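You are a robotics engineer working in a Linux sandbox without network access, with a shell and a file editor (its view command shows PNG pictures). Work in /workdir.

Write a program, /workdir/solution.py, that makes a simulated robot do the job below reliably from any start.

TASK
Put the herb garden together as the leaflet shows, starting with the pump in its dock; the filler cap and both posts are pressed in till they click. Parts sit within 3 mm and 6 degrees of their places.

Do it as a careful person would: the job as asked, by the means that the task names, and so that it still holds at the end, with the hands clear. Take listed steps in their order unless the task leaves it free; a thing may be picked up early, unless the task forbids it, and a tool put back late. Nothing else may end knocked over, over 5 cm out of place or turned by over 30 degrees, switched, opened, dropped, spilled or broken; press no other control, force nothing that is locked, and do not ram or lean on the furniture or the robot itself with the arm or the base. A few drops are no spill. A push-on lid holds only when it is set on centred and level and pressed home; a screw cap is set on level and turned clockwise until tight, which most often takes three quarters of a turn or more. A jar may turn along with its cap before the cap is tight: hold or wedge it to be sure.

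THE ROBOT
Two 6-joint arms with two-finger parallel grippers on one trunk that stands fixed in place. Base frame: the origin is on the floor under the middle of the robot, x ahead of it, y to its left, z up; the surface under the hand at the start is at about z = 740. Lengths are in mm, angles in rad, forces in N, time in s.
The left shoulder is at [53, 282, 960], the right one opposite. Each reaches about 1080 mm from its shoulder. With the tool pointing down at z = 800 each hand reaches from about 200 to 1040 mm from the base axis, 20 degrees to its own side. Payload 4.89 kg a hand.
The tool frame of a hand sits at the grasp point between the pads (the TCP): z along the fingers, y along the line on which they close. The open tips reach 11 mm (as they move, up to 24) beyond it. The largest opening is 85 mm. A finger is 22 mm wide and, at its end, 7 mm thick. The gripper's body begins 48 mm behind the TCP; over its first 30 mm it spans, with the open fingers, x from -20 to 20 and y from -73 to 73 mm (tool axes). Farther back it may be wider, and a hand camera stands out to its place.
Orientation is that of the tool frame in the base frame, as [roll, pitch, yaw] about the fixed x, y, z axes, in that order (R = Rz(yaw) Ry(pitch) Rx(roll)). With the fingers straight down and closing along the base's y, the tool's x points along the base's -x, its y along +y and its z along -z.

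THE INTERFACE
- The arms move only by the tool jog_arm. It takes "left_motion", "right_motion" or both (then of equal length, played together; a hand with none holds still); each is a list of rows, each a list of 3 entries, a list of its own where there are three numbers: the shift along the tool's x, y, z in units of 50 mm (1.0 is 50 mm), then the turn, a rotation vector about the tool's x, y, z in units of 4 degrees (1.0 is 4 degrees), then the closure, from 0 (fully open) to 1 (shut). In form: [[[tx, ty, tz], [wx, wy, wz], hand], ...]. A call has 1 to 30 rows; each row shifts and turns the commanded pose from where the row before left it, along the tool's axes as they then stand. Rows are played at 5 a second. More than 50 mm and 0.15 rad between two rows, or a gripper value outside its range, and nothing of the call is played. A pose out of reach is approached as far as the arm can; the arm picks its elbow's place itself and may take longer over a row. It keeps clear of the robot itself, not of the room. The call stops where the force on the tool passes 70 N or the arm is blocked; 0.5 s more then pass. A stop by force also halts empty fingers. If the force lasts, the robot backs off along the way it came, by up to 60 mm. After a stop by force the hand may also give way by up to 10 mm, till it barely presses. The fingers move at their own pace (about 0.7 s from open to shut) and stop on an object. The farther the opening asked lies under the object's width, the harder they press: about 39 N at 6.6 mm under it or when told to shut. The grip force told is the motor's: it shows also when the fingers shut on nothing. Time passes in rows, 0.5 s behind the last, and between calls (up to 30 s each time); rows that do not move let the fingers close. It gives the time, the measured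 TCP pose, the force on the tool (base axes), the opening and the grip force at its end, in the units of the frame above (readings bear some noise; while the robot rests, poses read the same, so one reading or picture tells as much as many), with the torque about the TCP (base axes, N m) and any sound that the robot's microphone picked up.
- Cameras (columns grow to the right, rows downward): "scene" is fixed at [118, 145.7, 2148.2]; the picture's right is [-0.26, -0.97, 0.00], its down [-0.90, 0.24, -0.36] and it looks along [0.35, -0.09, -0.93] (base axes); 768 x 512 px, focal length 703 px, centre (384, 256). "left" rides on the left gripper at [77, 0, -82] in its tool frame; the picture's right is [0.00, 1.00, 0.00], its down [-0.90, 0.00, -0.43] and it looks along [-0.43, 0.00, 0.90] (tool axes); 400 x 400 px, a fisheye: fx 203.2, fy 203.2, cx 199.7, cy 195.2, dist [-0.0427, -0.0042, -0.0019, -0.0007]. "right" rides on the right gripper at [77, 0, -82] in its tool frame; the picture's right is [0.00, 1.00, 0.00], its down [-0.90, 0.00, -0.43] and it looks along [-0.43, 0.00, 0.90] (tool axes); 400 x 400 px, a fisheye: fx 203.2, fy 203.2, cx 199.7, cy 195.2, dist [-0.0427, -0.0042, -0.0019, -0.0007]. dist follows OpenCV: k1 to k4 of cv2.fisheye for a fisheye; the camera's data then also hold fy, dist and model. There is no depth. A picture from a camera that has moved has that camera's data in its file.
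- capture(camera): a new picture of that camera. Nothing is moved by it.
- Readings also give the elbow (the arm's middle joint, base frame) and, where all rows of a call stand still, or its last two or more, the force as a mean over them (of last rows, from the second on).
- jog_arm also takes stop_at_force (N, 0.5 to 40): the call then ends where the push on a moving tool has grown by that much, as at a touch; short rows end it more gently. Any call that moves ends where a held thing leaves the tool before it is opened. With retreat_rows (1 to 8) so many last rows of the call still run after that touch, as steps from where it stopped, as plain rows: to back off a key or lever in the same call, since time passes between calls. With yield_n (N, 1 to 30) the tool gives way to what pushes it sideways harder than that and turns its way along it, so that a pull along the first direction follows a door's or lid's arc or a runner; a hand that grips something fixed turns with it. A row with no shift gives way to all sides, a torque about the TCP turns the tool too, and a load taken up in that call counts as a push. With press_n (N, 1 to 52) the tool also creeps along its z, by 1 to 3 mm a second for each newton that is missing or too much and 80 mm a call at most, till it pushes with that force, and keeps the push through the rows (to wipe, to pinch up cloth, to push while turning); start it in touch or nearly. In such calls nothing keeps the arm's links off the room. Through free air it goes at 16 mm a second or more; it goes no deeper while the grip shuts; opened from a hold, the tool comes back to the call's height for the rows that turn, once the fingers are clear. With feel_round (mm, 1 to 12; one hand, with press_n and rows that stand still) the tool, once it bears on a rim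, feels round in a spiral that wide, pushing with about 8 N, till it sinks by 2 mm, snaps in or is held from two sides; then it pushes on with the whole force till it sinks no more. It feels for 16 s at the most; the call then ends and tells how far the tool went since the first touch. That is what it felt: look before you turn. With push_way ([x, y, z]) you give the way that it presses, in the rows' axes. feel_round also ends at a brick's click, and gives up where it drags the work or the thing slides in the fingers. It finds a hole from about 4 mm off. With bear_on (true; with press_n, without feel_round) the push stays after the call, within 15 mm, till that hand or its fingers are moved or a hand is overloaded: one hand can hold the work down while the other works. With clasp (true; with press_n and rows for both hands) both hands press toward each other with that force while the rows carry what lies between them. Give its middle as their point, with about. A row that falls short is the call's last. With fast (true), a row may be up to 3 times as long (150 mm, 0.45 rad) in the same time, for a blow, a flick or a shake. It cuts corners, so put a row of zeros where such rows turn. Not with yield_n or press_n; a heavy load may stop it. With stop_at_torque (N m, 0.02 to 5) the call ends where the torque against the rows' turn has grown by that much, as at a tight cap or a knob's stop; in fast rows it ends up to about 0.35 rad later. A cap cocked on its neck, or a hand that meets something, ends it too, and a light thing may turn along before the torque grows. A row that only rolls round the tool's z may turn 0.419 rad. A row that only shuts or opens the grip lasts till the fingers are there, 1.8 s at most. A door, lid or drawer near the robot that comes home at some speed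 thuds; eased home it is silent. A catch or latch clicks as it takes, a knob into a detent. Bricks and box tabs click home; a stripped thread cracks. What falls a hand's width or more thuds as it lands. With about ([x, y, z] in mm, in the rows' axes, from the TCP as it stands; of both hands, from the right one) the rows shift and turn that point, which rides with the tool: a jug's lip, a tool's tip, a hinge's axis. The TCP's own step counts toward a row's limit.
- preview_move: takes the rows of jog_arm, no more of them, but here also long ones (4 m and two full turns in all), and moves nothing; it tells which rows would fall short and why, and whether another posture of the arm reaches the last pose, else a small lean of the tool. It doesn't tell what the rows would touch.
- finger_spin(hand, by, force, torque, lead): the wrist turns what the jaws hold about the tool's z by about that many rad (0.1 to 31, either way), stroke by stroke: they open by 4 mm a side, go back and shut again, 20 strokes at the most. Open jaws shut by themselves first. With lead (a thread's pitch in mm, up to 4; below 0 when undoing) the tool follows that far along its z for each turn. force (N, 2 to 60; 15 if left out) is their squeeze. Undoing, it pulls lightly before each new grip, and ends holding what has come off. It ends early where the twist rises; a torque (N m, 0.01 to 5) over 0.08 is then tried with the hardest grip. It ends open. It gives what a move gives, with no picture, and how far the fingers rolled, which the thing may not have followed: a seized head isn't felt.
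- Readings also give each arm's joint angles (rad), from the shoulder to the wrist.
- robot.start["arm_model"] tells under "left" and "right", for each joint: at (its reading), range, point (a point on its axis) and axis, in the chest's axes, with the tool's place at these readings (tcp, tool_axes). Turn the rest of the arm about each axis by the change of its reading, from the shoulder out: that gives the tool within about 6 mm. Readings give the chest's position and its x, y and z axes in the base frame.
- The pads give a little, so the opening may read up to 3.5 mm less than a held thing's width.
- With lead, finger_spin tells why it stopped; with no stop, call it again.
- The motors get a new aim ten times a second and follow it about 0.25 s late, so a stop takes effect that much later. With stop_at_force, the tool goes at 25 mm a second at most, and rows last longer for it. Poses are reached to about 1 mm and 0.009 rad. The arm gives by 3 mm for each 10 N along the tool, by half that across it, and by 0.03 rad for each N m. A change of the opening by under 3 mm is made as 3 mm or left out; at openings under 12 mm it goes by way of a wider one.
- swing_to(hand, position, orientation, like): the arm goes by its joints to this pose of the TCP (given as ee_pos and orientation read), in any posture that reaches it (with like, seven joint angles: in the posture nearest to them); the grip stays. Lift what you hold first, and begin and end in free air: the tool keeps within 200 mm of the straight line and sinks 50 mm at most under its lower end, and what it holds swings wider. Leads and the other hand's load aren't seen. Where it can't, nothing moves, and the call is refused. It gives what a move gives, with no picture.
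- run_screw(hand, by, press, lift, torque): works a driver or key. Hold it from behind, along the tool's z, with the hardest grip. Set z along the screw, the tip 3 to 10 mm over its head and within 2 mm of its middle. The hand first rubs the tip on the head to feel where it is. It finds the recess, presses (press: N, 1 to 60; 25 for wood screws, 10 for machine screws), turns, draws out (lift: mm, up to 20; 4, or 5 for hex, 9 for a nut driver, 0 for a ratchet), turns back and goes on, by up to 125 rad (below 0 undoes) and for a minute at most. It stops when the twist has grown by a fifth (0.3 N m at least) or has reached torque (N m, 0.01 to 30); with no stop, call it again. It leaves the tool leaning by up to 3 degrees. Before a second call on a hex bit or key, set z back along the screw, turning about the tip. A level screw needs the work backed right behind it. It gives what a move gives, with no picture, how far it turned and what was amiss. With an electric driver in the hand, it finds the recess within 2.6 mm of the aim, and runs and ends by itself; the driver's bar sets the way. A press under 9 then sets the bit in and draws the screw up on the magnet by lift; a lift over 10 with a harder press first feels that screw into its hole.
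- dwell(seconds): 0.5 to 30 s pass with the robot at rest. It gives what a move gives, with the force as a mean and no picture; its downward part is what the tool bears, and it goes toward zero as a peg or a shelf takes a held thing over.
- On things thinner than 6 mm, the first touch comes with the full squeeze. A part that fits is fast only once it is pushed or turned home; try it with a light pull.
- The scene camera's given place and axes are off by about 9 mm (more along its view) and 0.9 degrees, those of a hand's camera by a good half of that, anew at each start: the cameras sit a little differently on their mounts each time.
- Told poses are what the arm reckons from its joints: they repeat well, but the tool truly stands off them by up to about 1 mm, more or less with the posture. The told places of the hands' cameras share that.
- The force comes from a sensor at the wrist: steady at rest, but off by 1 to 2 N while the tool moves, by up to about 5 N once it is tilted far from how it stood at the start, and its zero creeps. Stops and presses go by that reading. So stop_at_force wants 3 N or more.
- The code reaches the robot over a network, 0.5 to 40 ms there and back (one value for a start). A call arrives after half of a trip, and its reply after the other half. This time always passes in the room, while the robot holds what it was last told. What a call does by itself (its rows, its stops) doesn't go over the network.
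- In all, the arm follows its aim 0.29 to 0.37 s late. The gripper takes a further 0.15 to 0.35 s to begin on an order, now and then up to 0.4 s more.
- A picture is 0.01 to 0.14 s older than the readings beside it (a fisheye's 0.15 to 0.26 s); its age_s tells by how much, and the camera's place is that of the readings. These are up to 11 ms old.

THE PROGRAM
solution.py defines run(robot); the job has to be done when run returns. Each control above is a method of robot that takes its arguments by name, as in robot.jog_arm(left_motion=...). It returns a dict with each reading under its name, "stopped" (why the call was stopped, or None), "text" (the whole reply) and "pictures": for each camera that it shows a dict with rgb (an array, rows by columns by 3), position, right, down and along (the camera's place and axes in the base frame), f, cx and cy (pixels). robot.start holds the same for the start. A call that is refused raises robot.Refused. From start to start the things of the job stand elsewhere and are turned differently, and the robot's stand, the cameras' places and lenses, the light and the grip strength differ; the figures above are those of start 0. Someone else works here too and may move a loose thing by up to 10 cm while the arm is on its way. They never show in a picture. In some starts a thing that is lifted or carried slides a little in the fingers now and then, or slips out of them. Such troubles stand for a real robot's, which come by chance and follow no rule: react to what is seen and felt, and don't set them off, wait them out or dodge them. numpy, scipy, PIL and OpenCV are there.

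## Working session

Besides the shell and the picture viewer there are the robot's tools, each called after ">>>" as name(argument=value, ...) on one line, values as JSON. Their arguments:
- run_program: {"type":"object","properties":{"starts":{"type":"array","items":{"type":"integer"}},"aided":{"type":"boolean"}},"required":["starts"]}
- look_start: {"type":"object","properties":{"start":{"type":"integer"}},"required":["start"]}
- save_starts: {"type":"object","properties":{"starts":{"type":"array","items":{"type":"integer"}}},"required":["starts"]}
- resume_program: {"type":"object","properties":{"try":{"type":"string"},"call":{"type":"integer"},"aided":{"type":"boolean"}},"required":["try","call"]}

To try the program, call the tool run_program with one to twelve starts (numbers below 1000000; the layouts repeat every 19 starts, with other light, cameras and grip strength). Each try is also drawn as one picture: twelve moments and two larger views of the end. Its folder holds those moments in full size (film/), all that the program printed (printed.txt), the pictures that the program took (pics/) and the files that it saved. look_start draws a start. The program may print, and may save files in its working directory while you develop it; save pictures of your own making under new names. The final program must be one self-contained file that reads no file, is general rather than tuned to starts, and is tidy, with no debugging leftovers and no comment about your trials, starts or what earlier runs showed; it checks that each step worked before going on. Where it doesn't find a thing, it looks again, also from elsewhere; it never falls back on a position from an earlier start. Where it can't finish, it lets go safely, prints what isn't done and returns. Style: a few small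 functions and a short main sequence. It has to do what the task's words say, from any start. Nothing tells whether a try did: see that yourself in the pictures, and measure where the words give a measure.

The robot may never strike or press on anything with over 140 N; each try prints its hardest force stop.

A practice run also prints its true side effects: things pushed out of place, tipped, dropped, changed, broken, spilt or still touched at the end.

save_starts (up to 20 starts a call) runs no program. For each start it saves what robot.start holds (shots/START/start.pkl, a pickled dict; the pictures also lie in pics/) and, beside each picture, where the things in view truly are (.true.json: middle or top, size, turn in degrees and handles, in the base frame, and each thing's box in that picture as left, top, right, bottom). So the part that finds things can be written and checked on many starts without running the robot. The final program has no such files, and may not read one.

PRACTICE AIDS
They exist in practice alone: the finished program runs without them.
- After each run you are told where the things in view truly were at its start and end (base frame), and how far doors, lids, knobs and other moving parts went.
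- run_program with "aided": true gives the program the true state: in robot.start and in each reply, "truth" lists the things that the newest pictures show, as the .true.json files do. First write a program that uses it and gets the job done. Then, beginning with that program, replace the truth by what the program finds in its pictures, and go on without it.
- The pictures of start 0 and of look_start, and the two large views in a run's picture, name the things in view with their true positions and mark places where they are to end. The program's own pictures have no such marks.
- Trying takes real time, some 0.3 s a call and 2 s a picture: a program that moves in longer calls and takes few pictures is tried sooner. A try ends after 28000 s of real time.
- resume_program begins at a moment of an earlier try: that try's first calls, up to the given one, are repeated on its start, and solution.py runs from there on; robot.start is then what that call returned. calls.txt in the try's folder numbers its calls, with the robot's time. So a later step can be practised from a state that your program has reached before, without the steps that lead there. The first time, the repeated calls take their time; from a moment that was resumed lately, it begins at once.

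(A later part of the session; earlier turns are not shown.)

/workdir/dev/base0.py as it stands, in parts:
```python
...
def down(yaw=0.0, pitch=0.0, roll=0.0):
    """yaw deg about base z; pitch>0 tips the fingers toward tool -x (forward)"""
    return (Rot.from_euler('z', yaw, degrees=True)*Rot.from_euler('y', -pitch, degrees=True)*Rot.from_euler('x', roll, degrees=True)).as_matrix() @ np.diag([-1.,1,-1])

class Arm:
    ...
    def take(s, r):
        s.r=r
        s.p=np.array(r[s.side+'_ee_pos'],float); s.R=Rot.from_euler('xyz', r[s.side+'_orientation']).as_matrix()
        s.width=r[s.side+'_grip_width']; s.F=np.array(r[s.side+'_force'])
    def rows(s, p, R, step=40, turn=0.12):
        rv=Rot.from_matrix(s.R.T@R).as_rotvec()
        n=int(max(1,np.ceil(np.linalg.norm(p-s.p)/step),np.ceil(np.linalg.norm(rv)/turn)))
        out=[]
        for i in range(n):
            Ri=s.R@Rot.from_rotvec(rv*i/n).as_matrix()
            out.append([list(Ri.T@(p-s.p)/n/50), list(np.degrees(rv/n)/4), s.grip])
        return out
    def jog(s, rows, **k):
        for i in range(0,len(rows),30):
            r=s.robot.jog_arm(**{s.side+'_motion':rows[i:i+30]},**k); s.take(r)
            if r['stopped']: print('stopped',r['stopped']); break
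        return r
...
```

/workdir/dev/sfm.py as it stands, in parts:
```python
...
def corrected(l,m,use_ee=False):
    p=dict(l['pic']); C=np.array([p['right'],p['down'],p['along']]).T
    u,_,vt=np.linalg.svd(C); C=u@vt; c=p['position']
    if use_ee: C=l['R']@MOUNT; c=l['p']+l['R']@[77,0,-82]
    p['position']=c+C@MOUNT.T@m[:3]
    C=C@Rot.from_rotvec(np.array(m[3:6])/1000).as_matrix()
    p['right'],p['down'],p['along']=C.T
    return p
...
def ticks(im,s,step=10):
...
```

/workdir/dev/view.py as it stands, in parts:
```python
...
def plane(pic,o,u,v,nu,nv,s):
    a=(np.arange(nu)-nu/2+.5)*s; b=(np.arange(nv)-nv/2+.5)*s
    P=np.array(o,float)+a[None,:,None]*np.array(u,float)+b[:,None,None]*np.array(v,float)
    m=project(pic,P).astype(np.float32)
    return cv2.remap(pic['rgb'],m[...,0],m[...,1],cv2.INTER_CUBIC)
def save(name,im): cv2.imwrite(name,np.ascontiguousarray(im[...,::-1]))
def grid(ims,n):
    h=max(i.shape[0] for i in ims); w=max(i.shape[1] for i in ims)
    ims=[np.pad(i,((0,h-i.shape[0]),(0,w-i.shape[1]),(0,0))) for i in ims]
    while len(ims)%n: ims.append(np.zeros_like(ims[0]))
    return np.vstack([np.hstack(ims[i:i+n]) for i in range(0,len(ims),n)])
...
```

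>>> run_program(starts=[0], aided=true)

```text
start 0: the program ran to its end; ended at 220 s after 140 calls; force stops 0; side effects: none; picture: runs/006_start0/film.png
truly, at the start (base frame, mm): water pump middle [565.0, 415.0, 769.0], turned 3.0 degrees; grow deck middle [702.0, 249.0, 760.0], turned 3.0 degrees; grow basket middle [571.0, -220.0, 768.0], turned 114.0 degrees; peat pellet middle [597.0, -336.0, 771.0], turned -92.0 degrees; sprout dome middle [594.0, -424.0, 761.0], turned -92.0 degrees; grow basket middle [680.0, -251.0, 768.0], turned -92.0 degrees; peat pellet middle [677.0, -339.0, 771.0], turned -92.0 degrees; sprout dome middle [674.0, -427.0, 761.0], turned -92.0 degrees; grow basket middle [753.0, -270.0, 768.0], turned 92.0 degrees; peat pellet middle [727.0, -351.0, 771.0], turned 152.0 degrees; sprout dome middle [754.0, -429.0, 761.0], turned -92.0 degrees; grow basket middle [818.0, -233.0, 768.0], turned -51.0 degrees; peat pellet middle [841.0, -372.0, 771.0], turned -104.0 degrees; sprout dome middle [837.0, -448.0, 761.0], turned -111.0 degrees; float stick middle [704.0, 421.0, 784.0], turned -87.0 degrees; light bar middle [697.0, 367.0, 752.0], turned 3.0 degrees
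truly, at the end (base frame, mm): water pump middle [565.0, 415.0, 769.0], turned 3.0 degrees; grow deck middle [701.0, 243.0, 760.0], turned 3.0 degrees; grow basket middle [574.0, -220.0, 768.0], turned 114.0 degrees; peat pellet middle [600.0, -336.0, 771.0], turned -92.0 degrees; sprout dome middle [598.0, -423.0, 761.0], turned -92.0 degrees; grow basket middle [684.0, -250.0, 768.0], turned -92.0 degrees; peat pellet middle [681.0, -338.0, 771.0], turned -92.0 degrees; sprout dome middle [677.0, -426.0, 761.0], turned -92.0 degrees; grow basket middle [758.0, -270.0, 768.0], turned 91.0 degrees; peat pellet middle [731.0, -351.0, 771.0], turned 152.0 degrees; sprout dome middle [758.0, -429.0, 761.0], turned -92.0 degrees; grow basket middle [822.0, -232.0, 768.0], turned -51.0 degrees; peat pellet middle [845.0, -372.0, 771.0], turned -104.0 degrees; sprout dome middle [841.0, -448.0, 761.0], turned -111.0 degrees; float stick middle [705.0, 420.0, 784.0], turned -88.0 degrees; light bar middle [697.0, 367.0, 752.0], turned 3.0 degrees
ip 0 -> 0.0 27.9 [ 6.205e+02 -6.000e-01  8.002e+02] [ 0.   0.2 -0.6]
stopped stopped in row 7 (left hand): the force on the tool changed by as much as was asked; the commanded pose now lies on the row's line, as far along as the tool got
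touch 0 0.0 [ 6.205e+02 -2.000e-01  7.641e+02] [-0.1 -0.1  0.8] 46.2
t: 46.2
left_ee_pos: [620.5, -0.2, 764.1]
left_orientation: [3.142, 0.0, 3.142]
left_force: [-0.1, -0.1, 0.8]
left_wrist_torque: [0.03, 0.02, 0.02]
left_grip_width: 0.0
left_grasp_force: 28.2
left_joint angles: [0.45, 0.764, 0.0, 1.532, 2.297, 1.571, 0.452]
left_elbow: [322.2, 284.9, 1267.0]
right_ee_pos: [715.7, -277.7, 994.0]
right_orientation: [-3.141, 0.0, 3.141]
right_force: [-0.2, 0.2, 0.5]
right_wrist_torque: [-0.02, -0.03, 0.0]
right_grip_width: 85.1
right_grasp_force: 0.1
right_joint angles: [0.012, 0.44, 0.0, 1.412, 1.852, 1.571, 0.012]
right_elbow: [241.0, -411.1, 1345.0]
left joints allow a turn about the tool's z of: [3.491, -2.618]
chest position: [-0.1, 0.1, 959.9]
chest axes: [[1.0, 0.0, 0.0], [0.0, 1.0, 0.0], [0.0, 0.0, 1.0]]
stopped in row 7 (left hand): the force on the tool changed by as much as was asked; the commanded pose now lies on the row's line, as far along as the tool got
left grip 50 -> 50.3 0.0 [6.195e+02 5.000e-01 8.004e+02] [-0.1  0.5 -0.6]
left grip 35 -> 35.5 0.2 [6.195e+02 5.000e-01 8.004e+02] [-0.2  0.3 -0.1]
left grip 0 -> 18.1 39.3 [637.  418.  785.7] [-0.2  0.   0.3]
cap [0.0, 0.2, -0.2]
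[0.9 0.  0.9]
left grip 35 -> 35.1 0.0 [637.9 418.1 786.6] [ 0.4  0.2 -0.1]
left grip 35 -> 35.1 0.2 [635.4 417.5 999.5] [0.3 0.  0. ]
left grip 0 -> 14.1 38.8 [704.3 420.7 832.2] [ 0.4 -0.1  0.4]
float [0.0, 0.0, -0.1]
[-0.1  0.1  0.3]
left grip 35 -> 35.5 0.1 [704.2 420.8 832.5] [ 0.3 -0.2  0. ]
left grip 35 -> 35.5 0.0 [703.8 420.2 999.9] [ 0.1  0.2 -0.7]
left grip 0 -> 15.9 38.9 [773.7 424.9 904.9] [ 0.2  0.  -0.1]
stopped stopped in row 6 (right hand): the arm was blocked (forearm on something outside); the commanded pose is now the measured one
post [0.3, 0.0, -0.6]
[ 0.5 -0.6  0.9]
left grip 35 -> 35.5 0.0 [774.2 424.3 905.8] [ 0.5  0.5 -0.1]
left grip 35 -> 35.5 0.1 [773.5 425.  998.9] [ 0.1  0.8 -0.4]
left grip 0 -> 11.8 39.0 [703.5 217.3 783. ] [-0.3  0.1  0.1]
deck [0.3, 0.4, -2.5] [-0.08, 0.05, 0.02]
left grip 35 -> 35.1 0.0 [703.6 218.  783.8] [ 0.4  0.7 -0.4]
left grip 0 -> 0.0 27.7 [701.9 216.8 898.3] [ 0.7  0.  -0.4]
push [670.7 -14.7 815.6] [4.3 1.2 1. ]
left grip 85 -> 85.1 0.1 [709.3 -14.9 814.6] [-0.2  0.4 -0.3]
```

```bash
cd /workdir; cat runs/006_start0/printed.txt | cut -c1-200 | grep -v "^right_\|^chest\|^left_"
```

```text
err [ 0.   0.5 -0.3] [-0.6  0.  -0.6]
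err [ 0.   0.5 -0.2] [-0.6  0.  -0.6]
err [ 0.4 -0.5 -0.3] [-0.6  0.  -0.6]
err [-0.1  0.1  0.8] [-0.6  0.  -0.6]
zero [6.200e+02 3.000e-01 7.996e+02]
zero [6.200e+02 3.000e-01 7.995e+02]
zero [6.200e+02 3.000e-01 7.996e+02]
step [6.200e+02 3.000e-01 7.996e+02]
step [6.200e+02 3.000e-01 7.995e+02]
step [6.200e+02 3.000e-01 7.996e+02]
step [6.200e+02 3.000e-01 7.996e+02]
left grip 85 -> 85.1 0.0 [6.200e+02 3.000e-01 7.996e+02] [-0.1  0.   0.1]
stopped stopped in row 14 (left hand): the force on the tool changed by as much as was asked; the commanded pose now lies on the row's line, as far along as the tool got
touch 85 85.1 [619.9  -0.  751. ] [ 0.2 -0.1  1. ] 22.7
left grip 60 -> 60.3 0.0 [ 6.206e+02 -4.000e-01  8.006e+02] [-0.1  0.2 -0.4]
stopped stopped in row 9 (left hand): the force on the tool changed by as much as was asked; the commanded pose now lies on the row's line, as far along as the tool got
touch 60 60.3 [ 6.193e+02 -3.000e-01  7.591e+02] [0.1 0.  0.5] 28.9
left grip 40 -> 40.3 0.0 [6.201e+02 6.000e-01 8.001e+02] [-0.2  0.1 -0.5]
stopped stopped in row 7 (left hand): the force on the tool changed by as much as was asked; the commanded pose now lies on the row's line, as far along as the tool got
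touch 40 40.3 [ 6.201e+02 -3.000e-01  7.628e+02] [-0.3 -0.1  0.5] 34.8
left grip 20 -> 20.4 0.1 [ 6.198e+02 -1.000e-01  7.999e+02] [-0.3  0.6 -0.6]
stopped stopped in row 7 (left hand): the force on the tool changed by as much as was asked; the commanded pose now lies on the row's line, as far along as the tool got
touch 20 20.4 [6.198e+02 7.000e-01 7.645e+02] [0.1 0.4 0.1] 40.6
left grip 0 -> 0.0 27.9 [ 6.205e+02 -6.000e-01  8.002e+02] [ 0.   0.2 -0.6]
stopped stopped in row 7 (left hand): the force on the tool changed by as much as was asked; the commanded pose now lies on the row's line, as far along as the tool got
touch 0 0.0 [ 6.205e+02 -2.000e-01  7.641e+02] [-0.1 -0.1  0.8] 46.2
t: 46.2
left joints allow a turn about the tool's z of: [3.491, -2.618]
stopped in row 7 (left hand): the force on the tool changed by as much as was asked; the commanded pose now lies on the row's line, as far along as the tool got
left grip 50 -> 50.3 0.0 [6.195e+02 5.000e-01 8.004e+02] [-0.1  0.5 -0.6]
left grip 35 -> 35.5 0.2 [6.195e+02 5.000e-01 8.004e+02] [-0.2  0.3 -0.1]
left grip 0 -> 18.1 39.3 [637.  418.  785.7] [-0.2  0.   0.3]
cap [0.0, 0.2, -0.2]
[0.9 0.  0.9]
left grip 35 -> 35.1 0.0 [637.9 418.1 786.6] [ 0.4  0.2 -0.1]
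left grip 35 -> 35.1 0.2 [635.4 417.5 999.5] [0.3 0.  0. ]
left grip 0 -> 14.1 38.8 [704.3 420.7 832.2] [ 0.4 -0.1  0.4]
float [0.0, 0.0, -0.1]
[-0.1  0.1  0.3]
left grip 35 -> 35.5 0.1 [704.2 420.8 832.5] [ 0.3 -0.2  0. ]
left grip 35 -> 35.5 0.0 [703.8 420.2 999.9] [ 0.1  0.2 -0.7]
left grip 0 -> 15.9 38.9 [773.7 424.9 904.9] [ 0.2  0.  -0.1]
stopped stopped in row 6 (right hand): the arm was blocked (forearm on something outside); the commanded pose is now the measured one
post [0.3, 0.0, -0.6]
[ 0.5 -0.6  0.9]
left grip 35 -> 35.5 0.0 [774.2 424.3 905.8] [ 0.5  0.5 -0.1]
left grip 35 -> 35.5 0.1 [773.5 425.  998.9] [ 0.1  0.8 -0.4]
left grip 0 -> 11.8 39.0 [703.5 217.3 783. ] [-0.3  0.1  0.1]
deck [0.3, 0.4, -2.5] [-0.08, 0.05, 0.02]
left grip 35 -> 35.1 0.0 [703.6 218.  783.8] [ 0.4  0.7 -0.4]
left grip 0 -> 0.0 27.7 [701.9 216.8 898.3] [ 0.7  0.  -0.4]
push [670.7 -14.7 815.6] [4.3 1.2 1. ]
left grip 85 -> 85.1 0.1 [709.3 -14.9 814.6] [-0.2  0.4 -0.3]
```

```bash
cd /workdir/dev; cat > v3.py <<'EOF'
from fit1 import *
L=pickle.load(open('/workdir/runs/006_start0/log.pkl','rb'))
print([(i,l['name']) for i,l in enumerate(L)])
save('../tmp/a.png',grid([l['pic']['rgb'][::-1,::-1] for l in L if not l['name'].endswith('pre')],5))
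EOF
python3 v3.py
```

```text
[(0, 'cap_pre'), (1, 'cap_at'), (2, 'cap_own'), (3, 'float_pre'), (4, 'float_at'), (5, 'float_own'), (6, 'post_pre'), (7, 'post_at'), (8, 'post_own'), (9, 'deck_at'), (10, 'deck_own'), (11, 'tank0'), (12, 'tank1'), (13, 'cap'), (14, 'cap'), (15, 'cap'), (16, 'float'), (17, 'float'), (18, 'float'), (19, 'post'), (20, 'post'), (21, 'post'), (22, 'deck'), (23, 'deck'), (24, 'deck'), (25, 'deck')]
```

View /workdir/tmp/a.png

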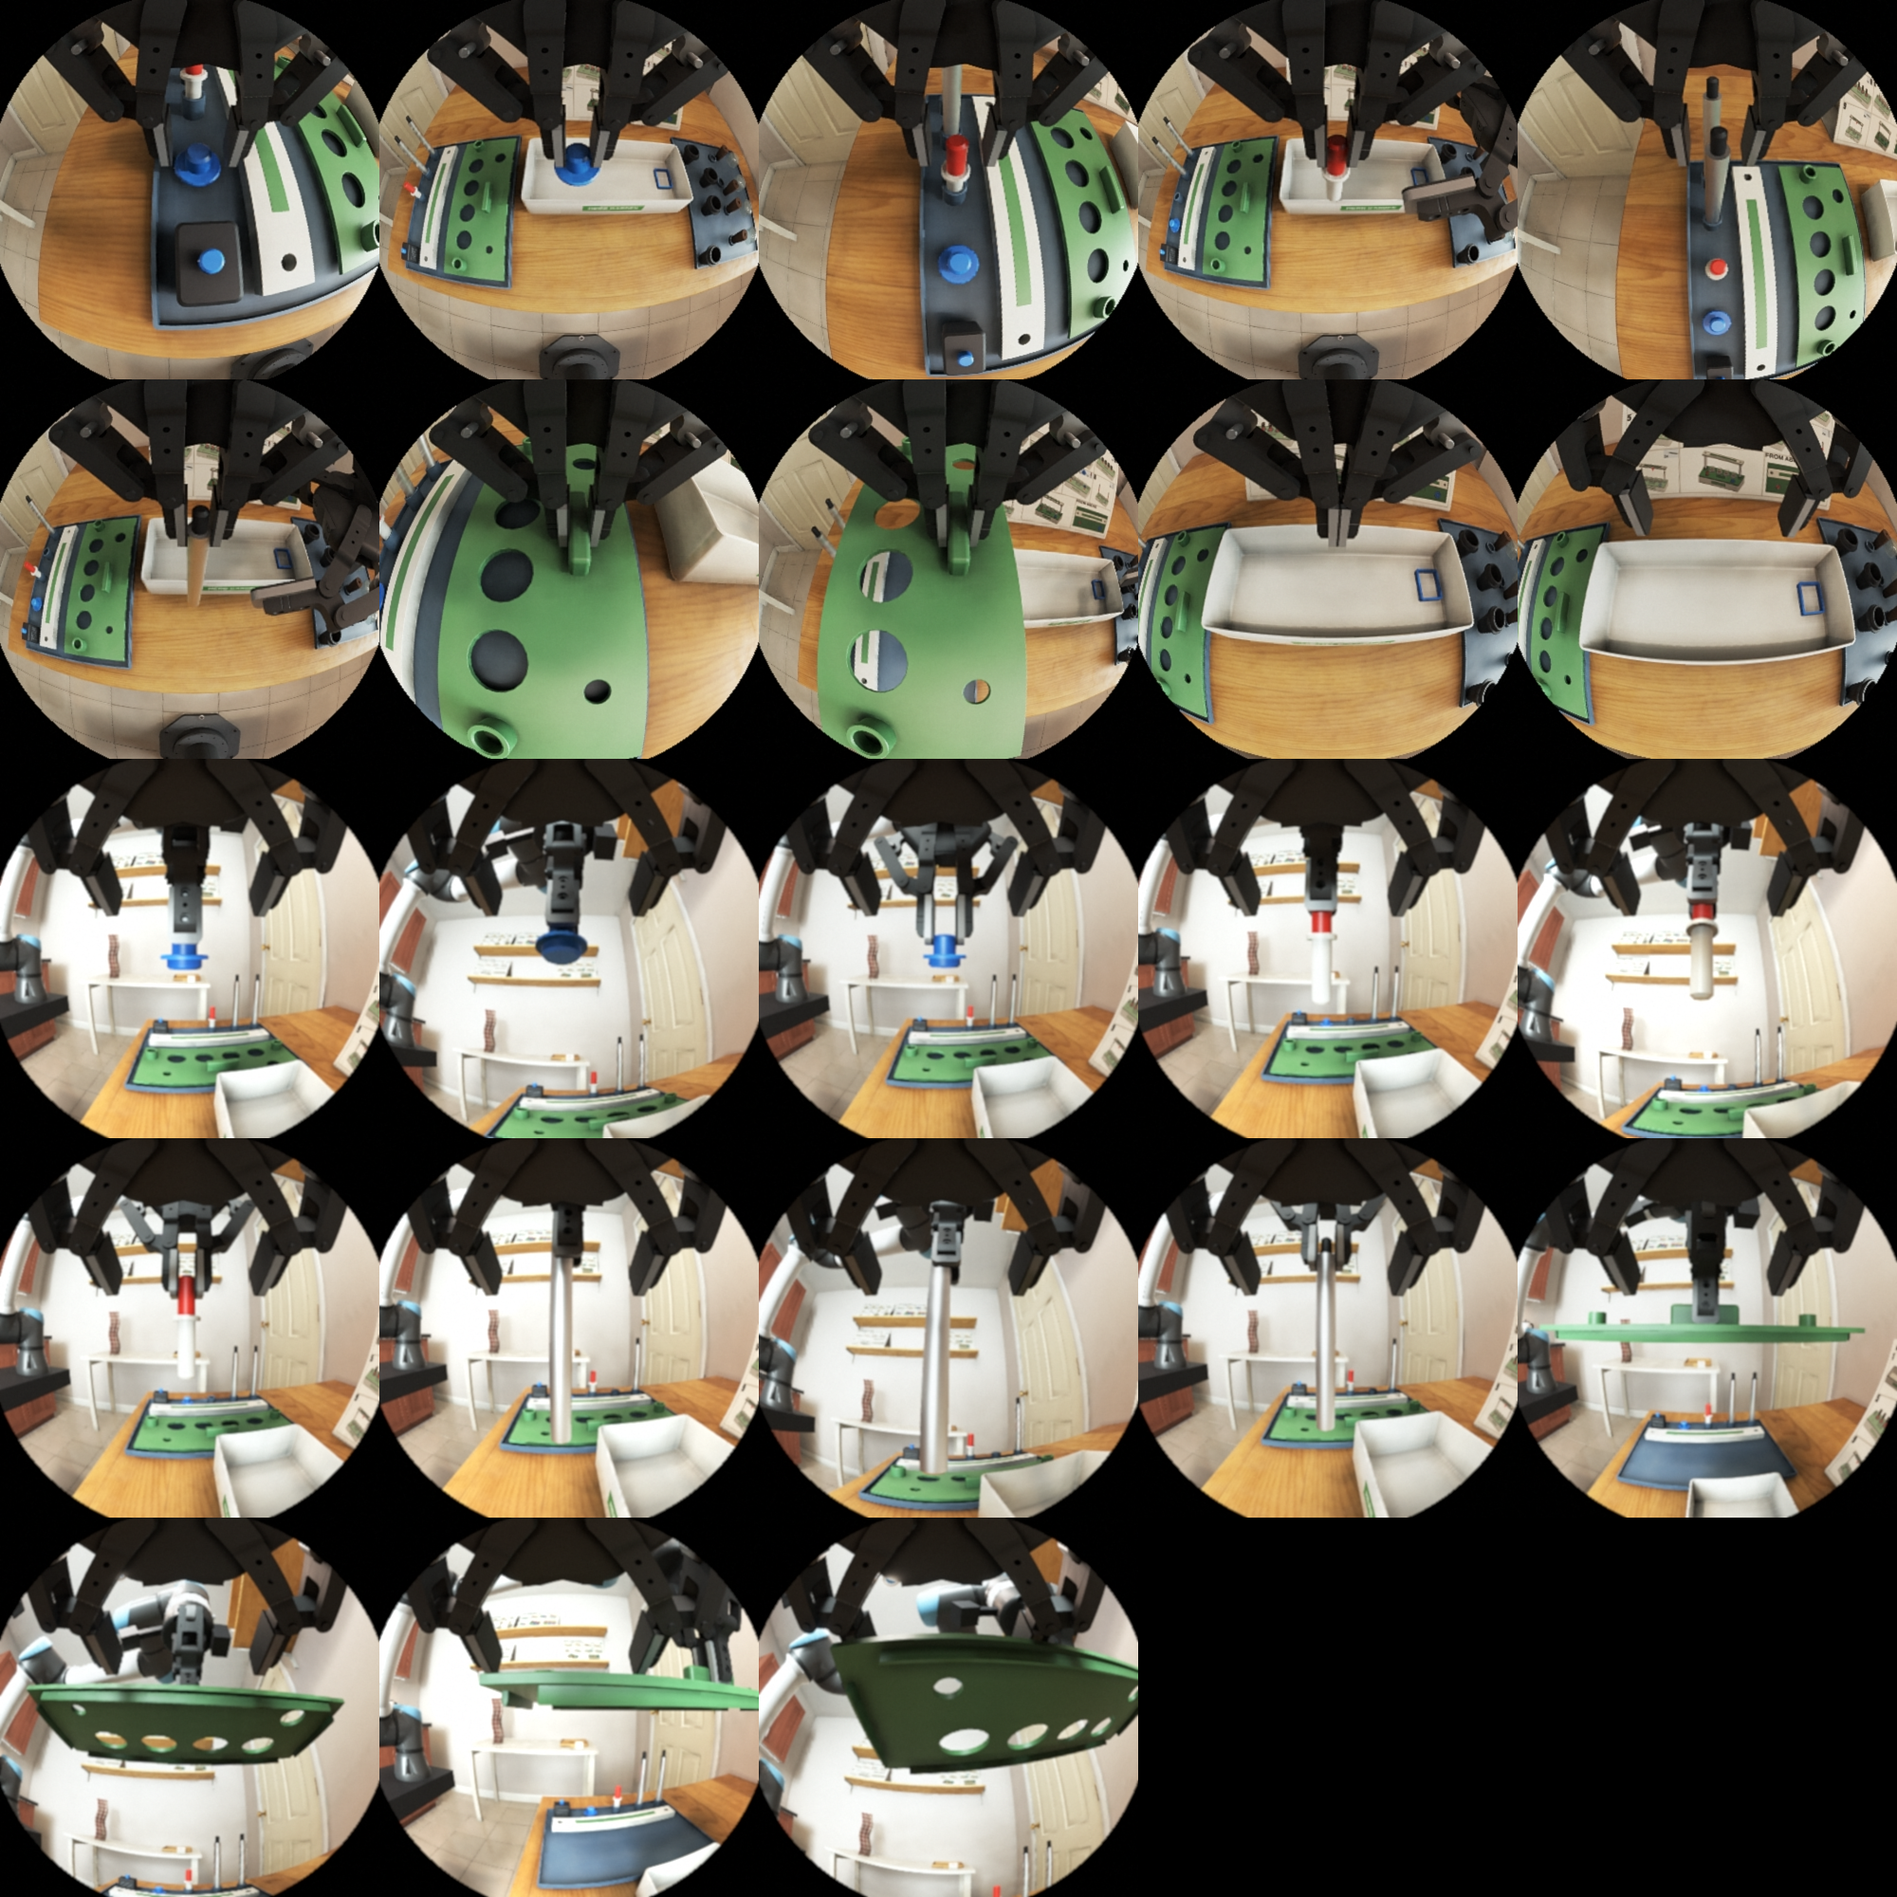

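```bash
cd /workdir/dev; cat > v3.py <<'EOF'
from fit1 import *
L=pickle.load(open('/workdir/runs/006_start0/log.pkl','rb'))
M0=np.array([2.73,6.2,.15,-3.2,-2.3,-6.6]); MR=np.array([1.5,-4,0,0,0,0.])
def side(l,c,zc,nu,nv,s,M=MR):
    p=corrected(l,M,True); d=np.array([c[0],c[1],0])-p['position']*[1,1,0]; d/=np.linalg.norm(d)
    return ticks(plane(p,[c[0],c[1],zc],np.cross(d,[0,0,1]),[0,0,-1],nu,nv,s),s)
a=grid([side(L[15],(640,60),970,400,400,.125),side(L[13],(640,60),970,400,400,.125)],1)
b=side(L[16],(640,60),950,300,800,.125)
c=side(L[21],(640,60),925,200,800,.25)
p=corrected(L[24],MR,True)
d=ticks(plane(p,[570,100-30,1020],[1,0,0],[0,0,-1],600,400,.125),.125)
p=corrected(L[22],MR,True)
e=ticks(plane(p,[700,100+54,1030],[1,0,0],[0,0,-1],1500,240,.22),.22)
save('../tmp/a.png',grid([np.hstack([a,b,c,grid([d,d*0],1)]),e],1)[:1040])
EOF
python3 v3.py
```

```text
(no output)
```

View /workdir/tmp/a.png

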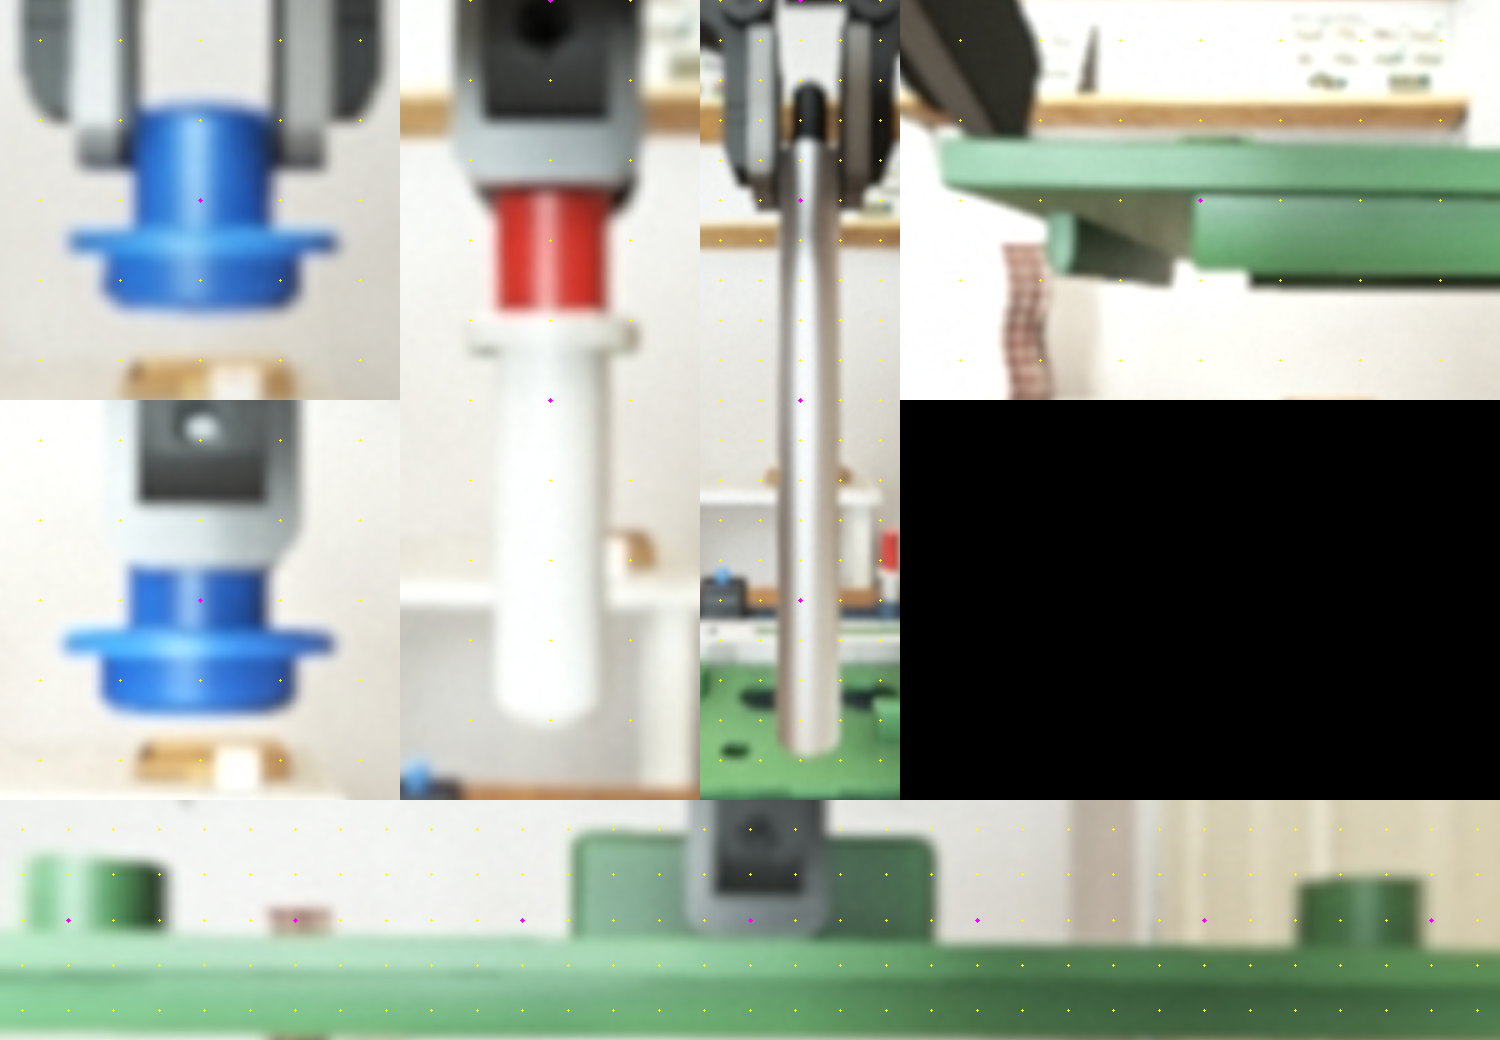

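```bash
cd /workdir
cat > dev/e4.py <<'EOF'
def run(robot):
    Rr=Arm(robot,'right')
    Z=lambda A,n:[[[0,0,0],[0,0,0],A.grip]]*n
    def go(A,p,R=down(0),step=40,**k):
        return A.jog(A.rows(np.array(p,float),R,step)+([] if k else Z(A,1)),**k)
    A=Rr; rng=np.random.default_rng(0)
    go(A,[650,-300,950]); 
    if abs(robot.start['right_ee_pos'][0]-715.7)<1:
        cmd=np.array([650,-300,950.])
        for i,s in enumerate([30]*8+[3]*8+[1]*8+[.4]*8):
            d=rng.normal(size=3)*s; d*=min(1,45/np.linalg.norm(d)); cmd+=d
            A.jog([[list(down(0).T@d/50),[0,0,0],0]]+Z(A,2)); e=A.p-cmd
            r=robot.dwell(seconds=.5); A.take(r)
            print('track',s,np.round(d,1),np.round(e,1),np.round(A.p-cmd,1))
    def things(r): return [t for t in r['truth'] if t['name'] in ('grow basket','peat pellet','sprout dome')]
    def near(r,name,c): return min((t for t in things(r) if t['name']==name),key=lambda t:np.linalg.norm(np.array(t['centre'])-c))
    T0=things(robot.start); last={tuple(t['centre']) for t in robot.start['truth']}
    def watch(r,tag):
        nonlocal last
        now={tuple(t['centre']):t for t in r['truth']}
        for c,t in now.items():
            if min(np.linalg.norm(np.array(c)-o) for o in last)>4 and t['name']!='filler cap': print('MOVED',tag,t['name'],c,t['tilt'],'hand',A.p,'t',r['t'],'gone',[o for o in last if o not in now])
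        last=set(now)
    for name,w,z in (('grow basket',52,803),('peat pellet',40,806),('sprout dome',58,776)):
        for t in T0:
            if t['name']!=name or np.hypot(t['centre'][0]-60,t['centre'][1]+420)>880: continue
            A.grip=1-w/85; c=np.array(t['centre'],float)
            for k in range(2):
                for h in (120,80,50,25):
                    watch(go(A,[c[0],c[1],z+h]),f'h{h}')
                    c2=np.array(near(A.r,name,c)['centre'],float)
                    if np.linalg.norm(c2-c)>4: c=c2; go(A,[A.p[0],A.p[1],z+80]); break
                else: break
            watch(go(A,[c[0],c[1],z],stop_at_force=4),'down')
            A.grip=1; A.jog(Z(A,1)); p=A.p.copy(); o=np.array(near(A.r,name,c)['centre'])-p; out=[name,A.width]; lost=False
            for q in (p+[0,0,15],p+[0,0,100],[650,-150,900],p+[0,0,100],p+[0,0,20]):
                r=go(A,q); tt=near(r,name,A.p+o); out+=[np.round(np.array(tt['centre'])-A.p-o).astype(int).tolist(),tt['tilt']]
                if r['stopped'] or A.width<out[1]-3: print('LOST',r['t'],A.p,A.width,r['text'][-300:]); r=robot.dwell(seconds=2); print(near(r,name,A.p+o)); lost=True; break
            print(*out)
            if not lost: go(A,p,stop_at_force=4)
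            A.grip=1-w/85; A.jog(Z(A,1)); r=go(A,[A.p[0],A.p[1],z+100]); last={tuple(t['centre']) for t in r['truth']}
EOF
cat dev/base0.py dev/e4.py > solution.py
```

```text
(no output)
```

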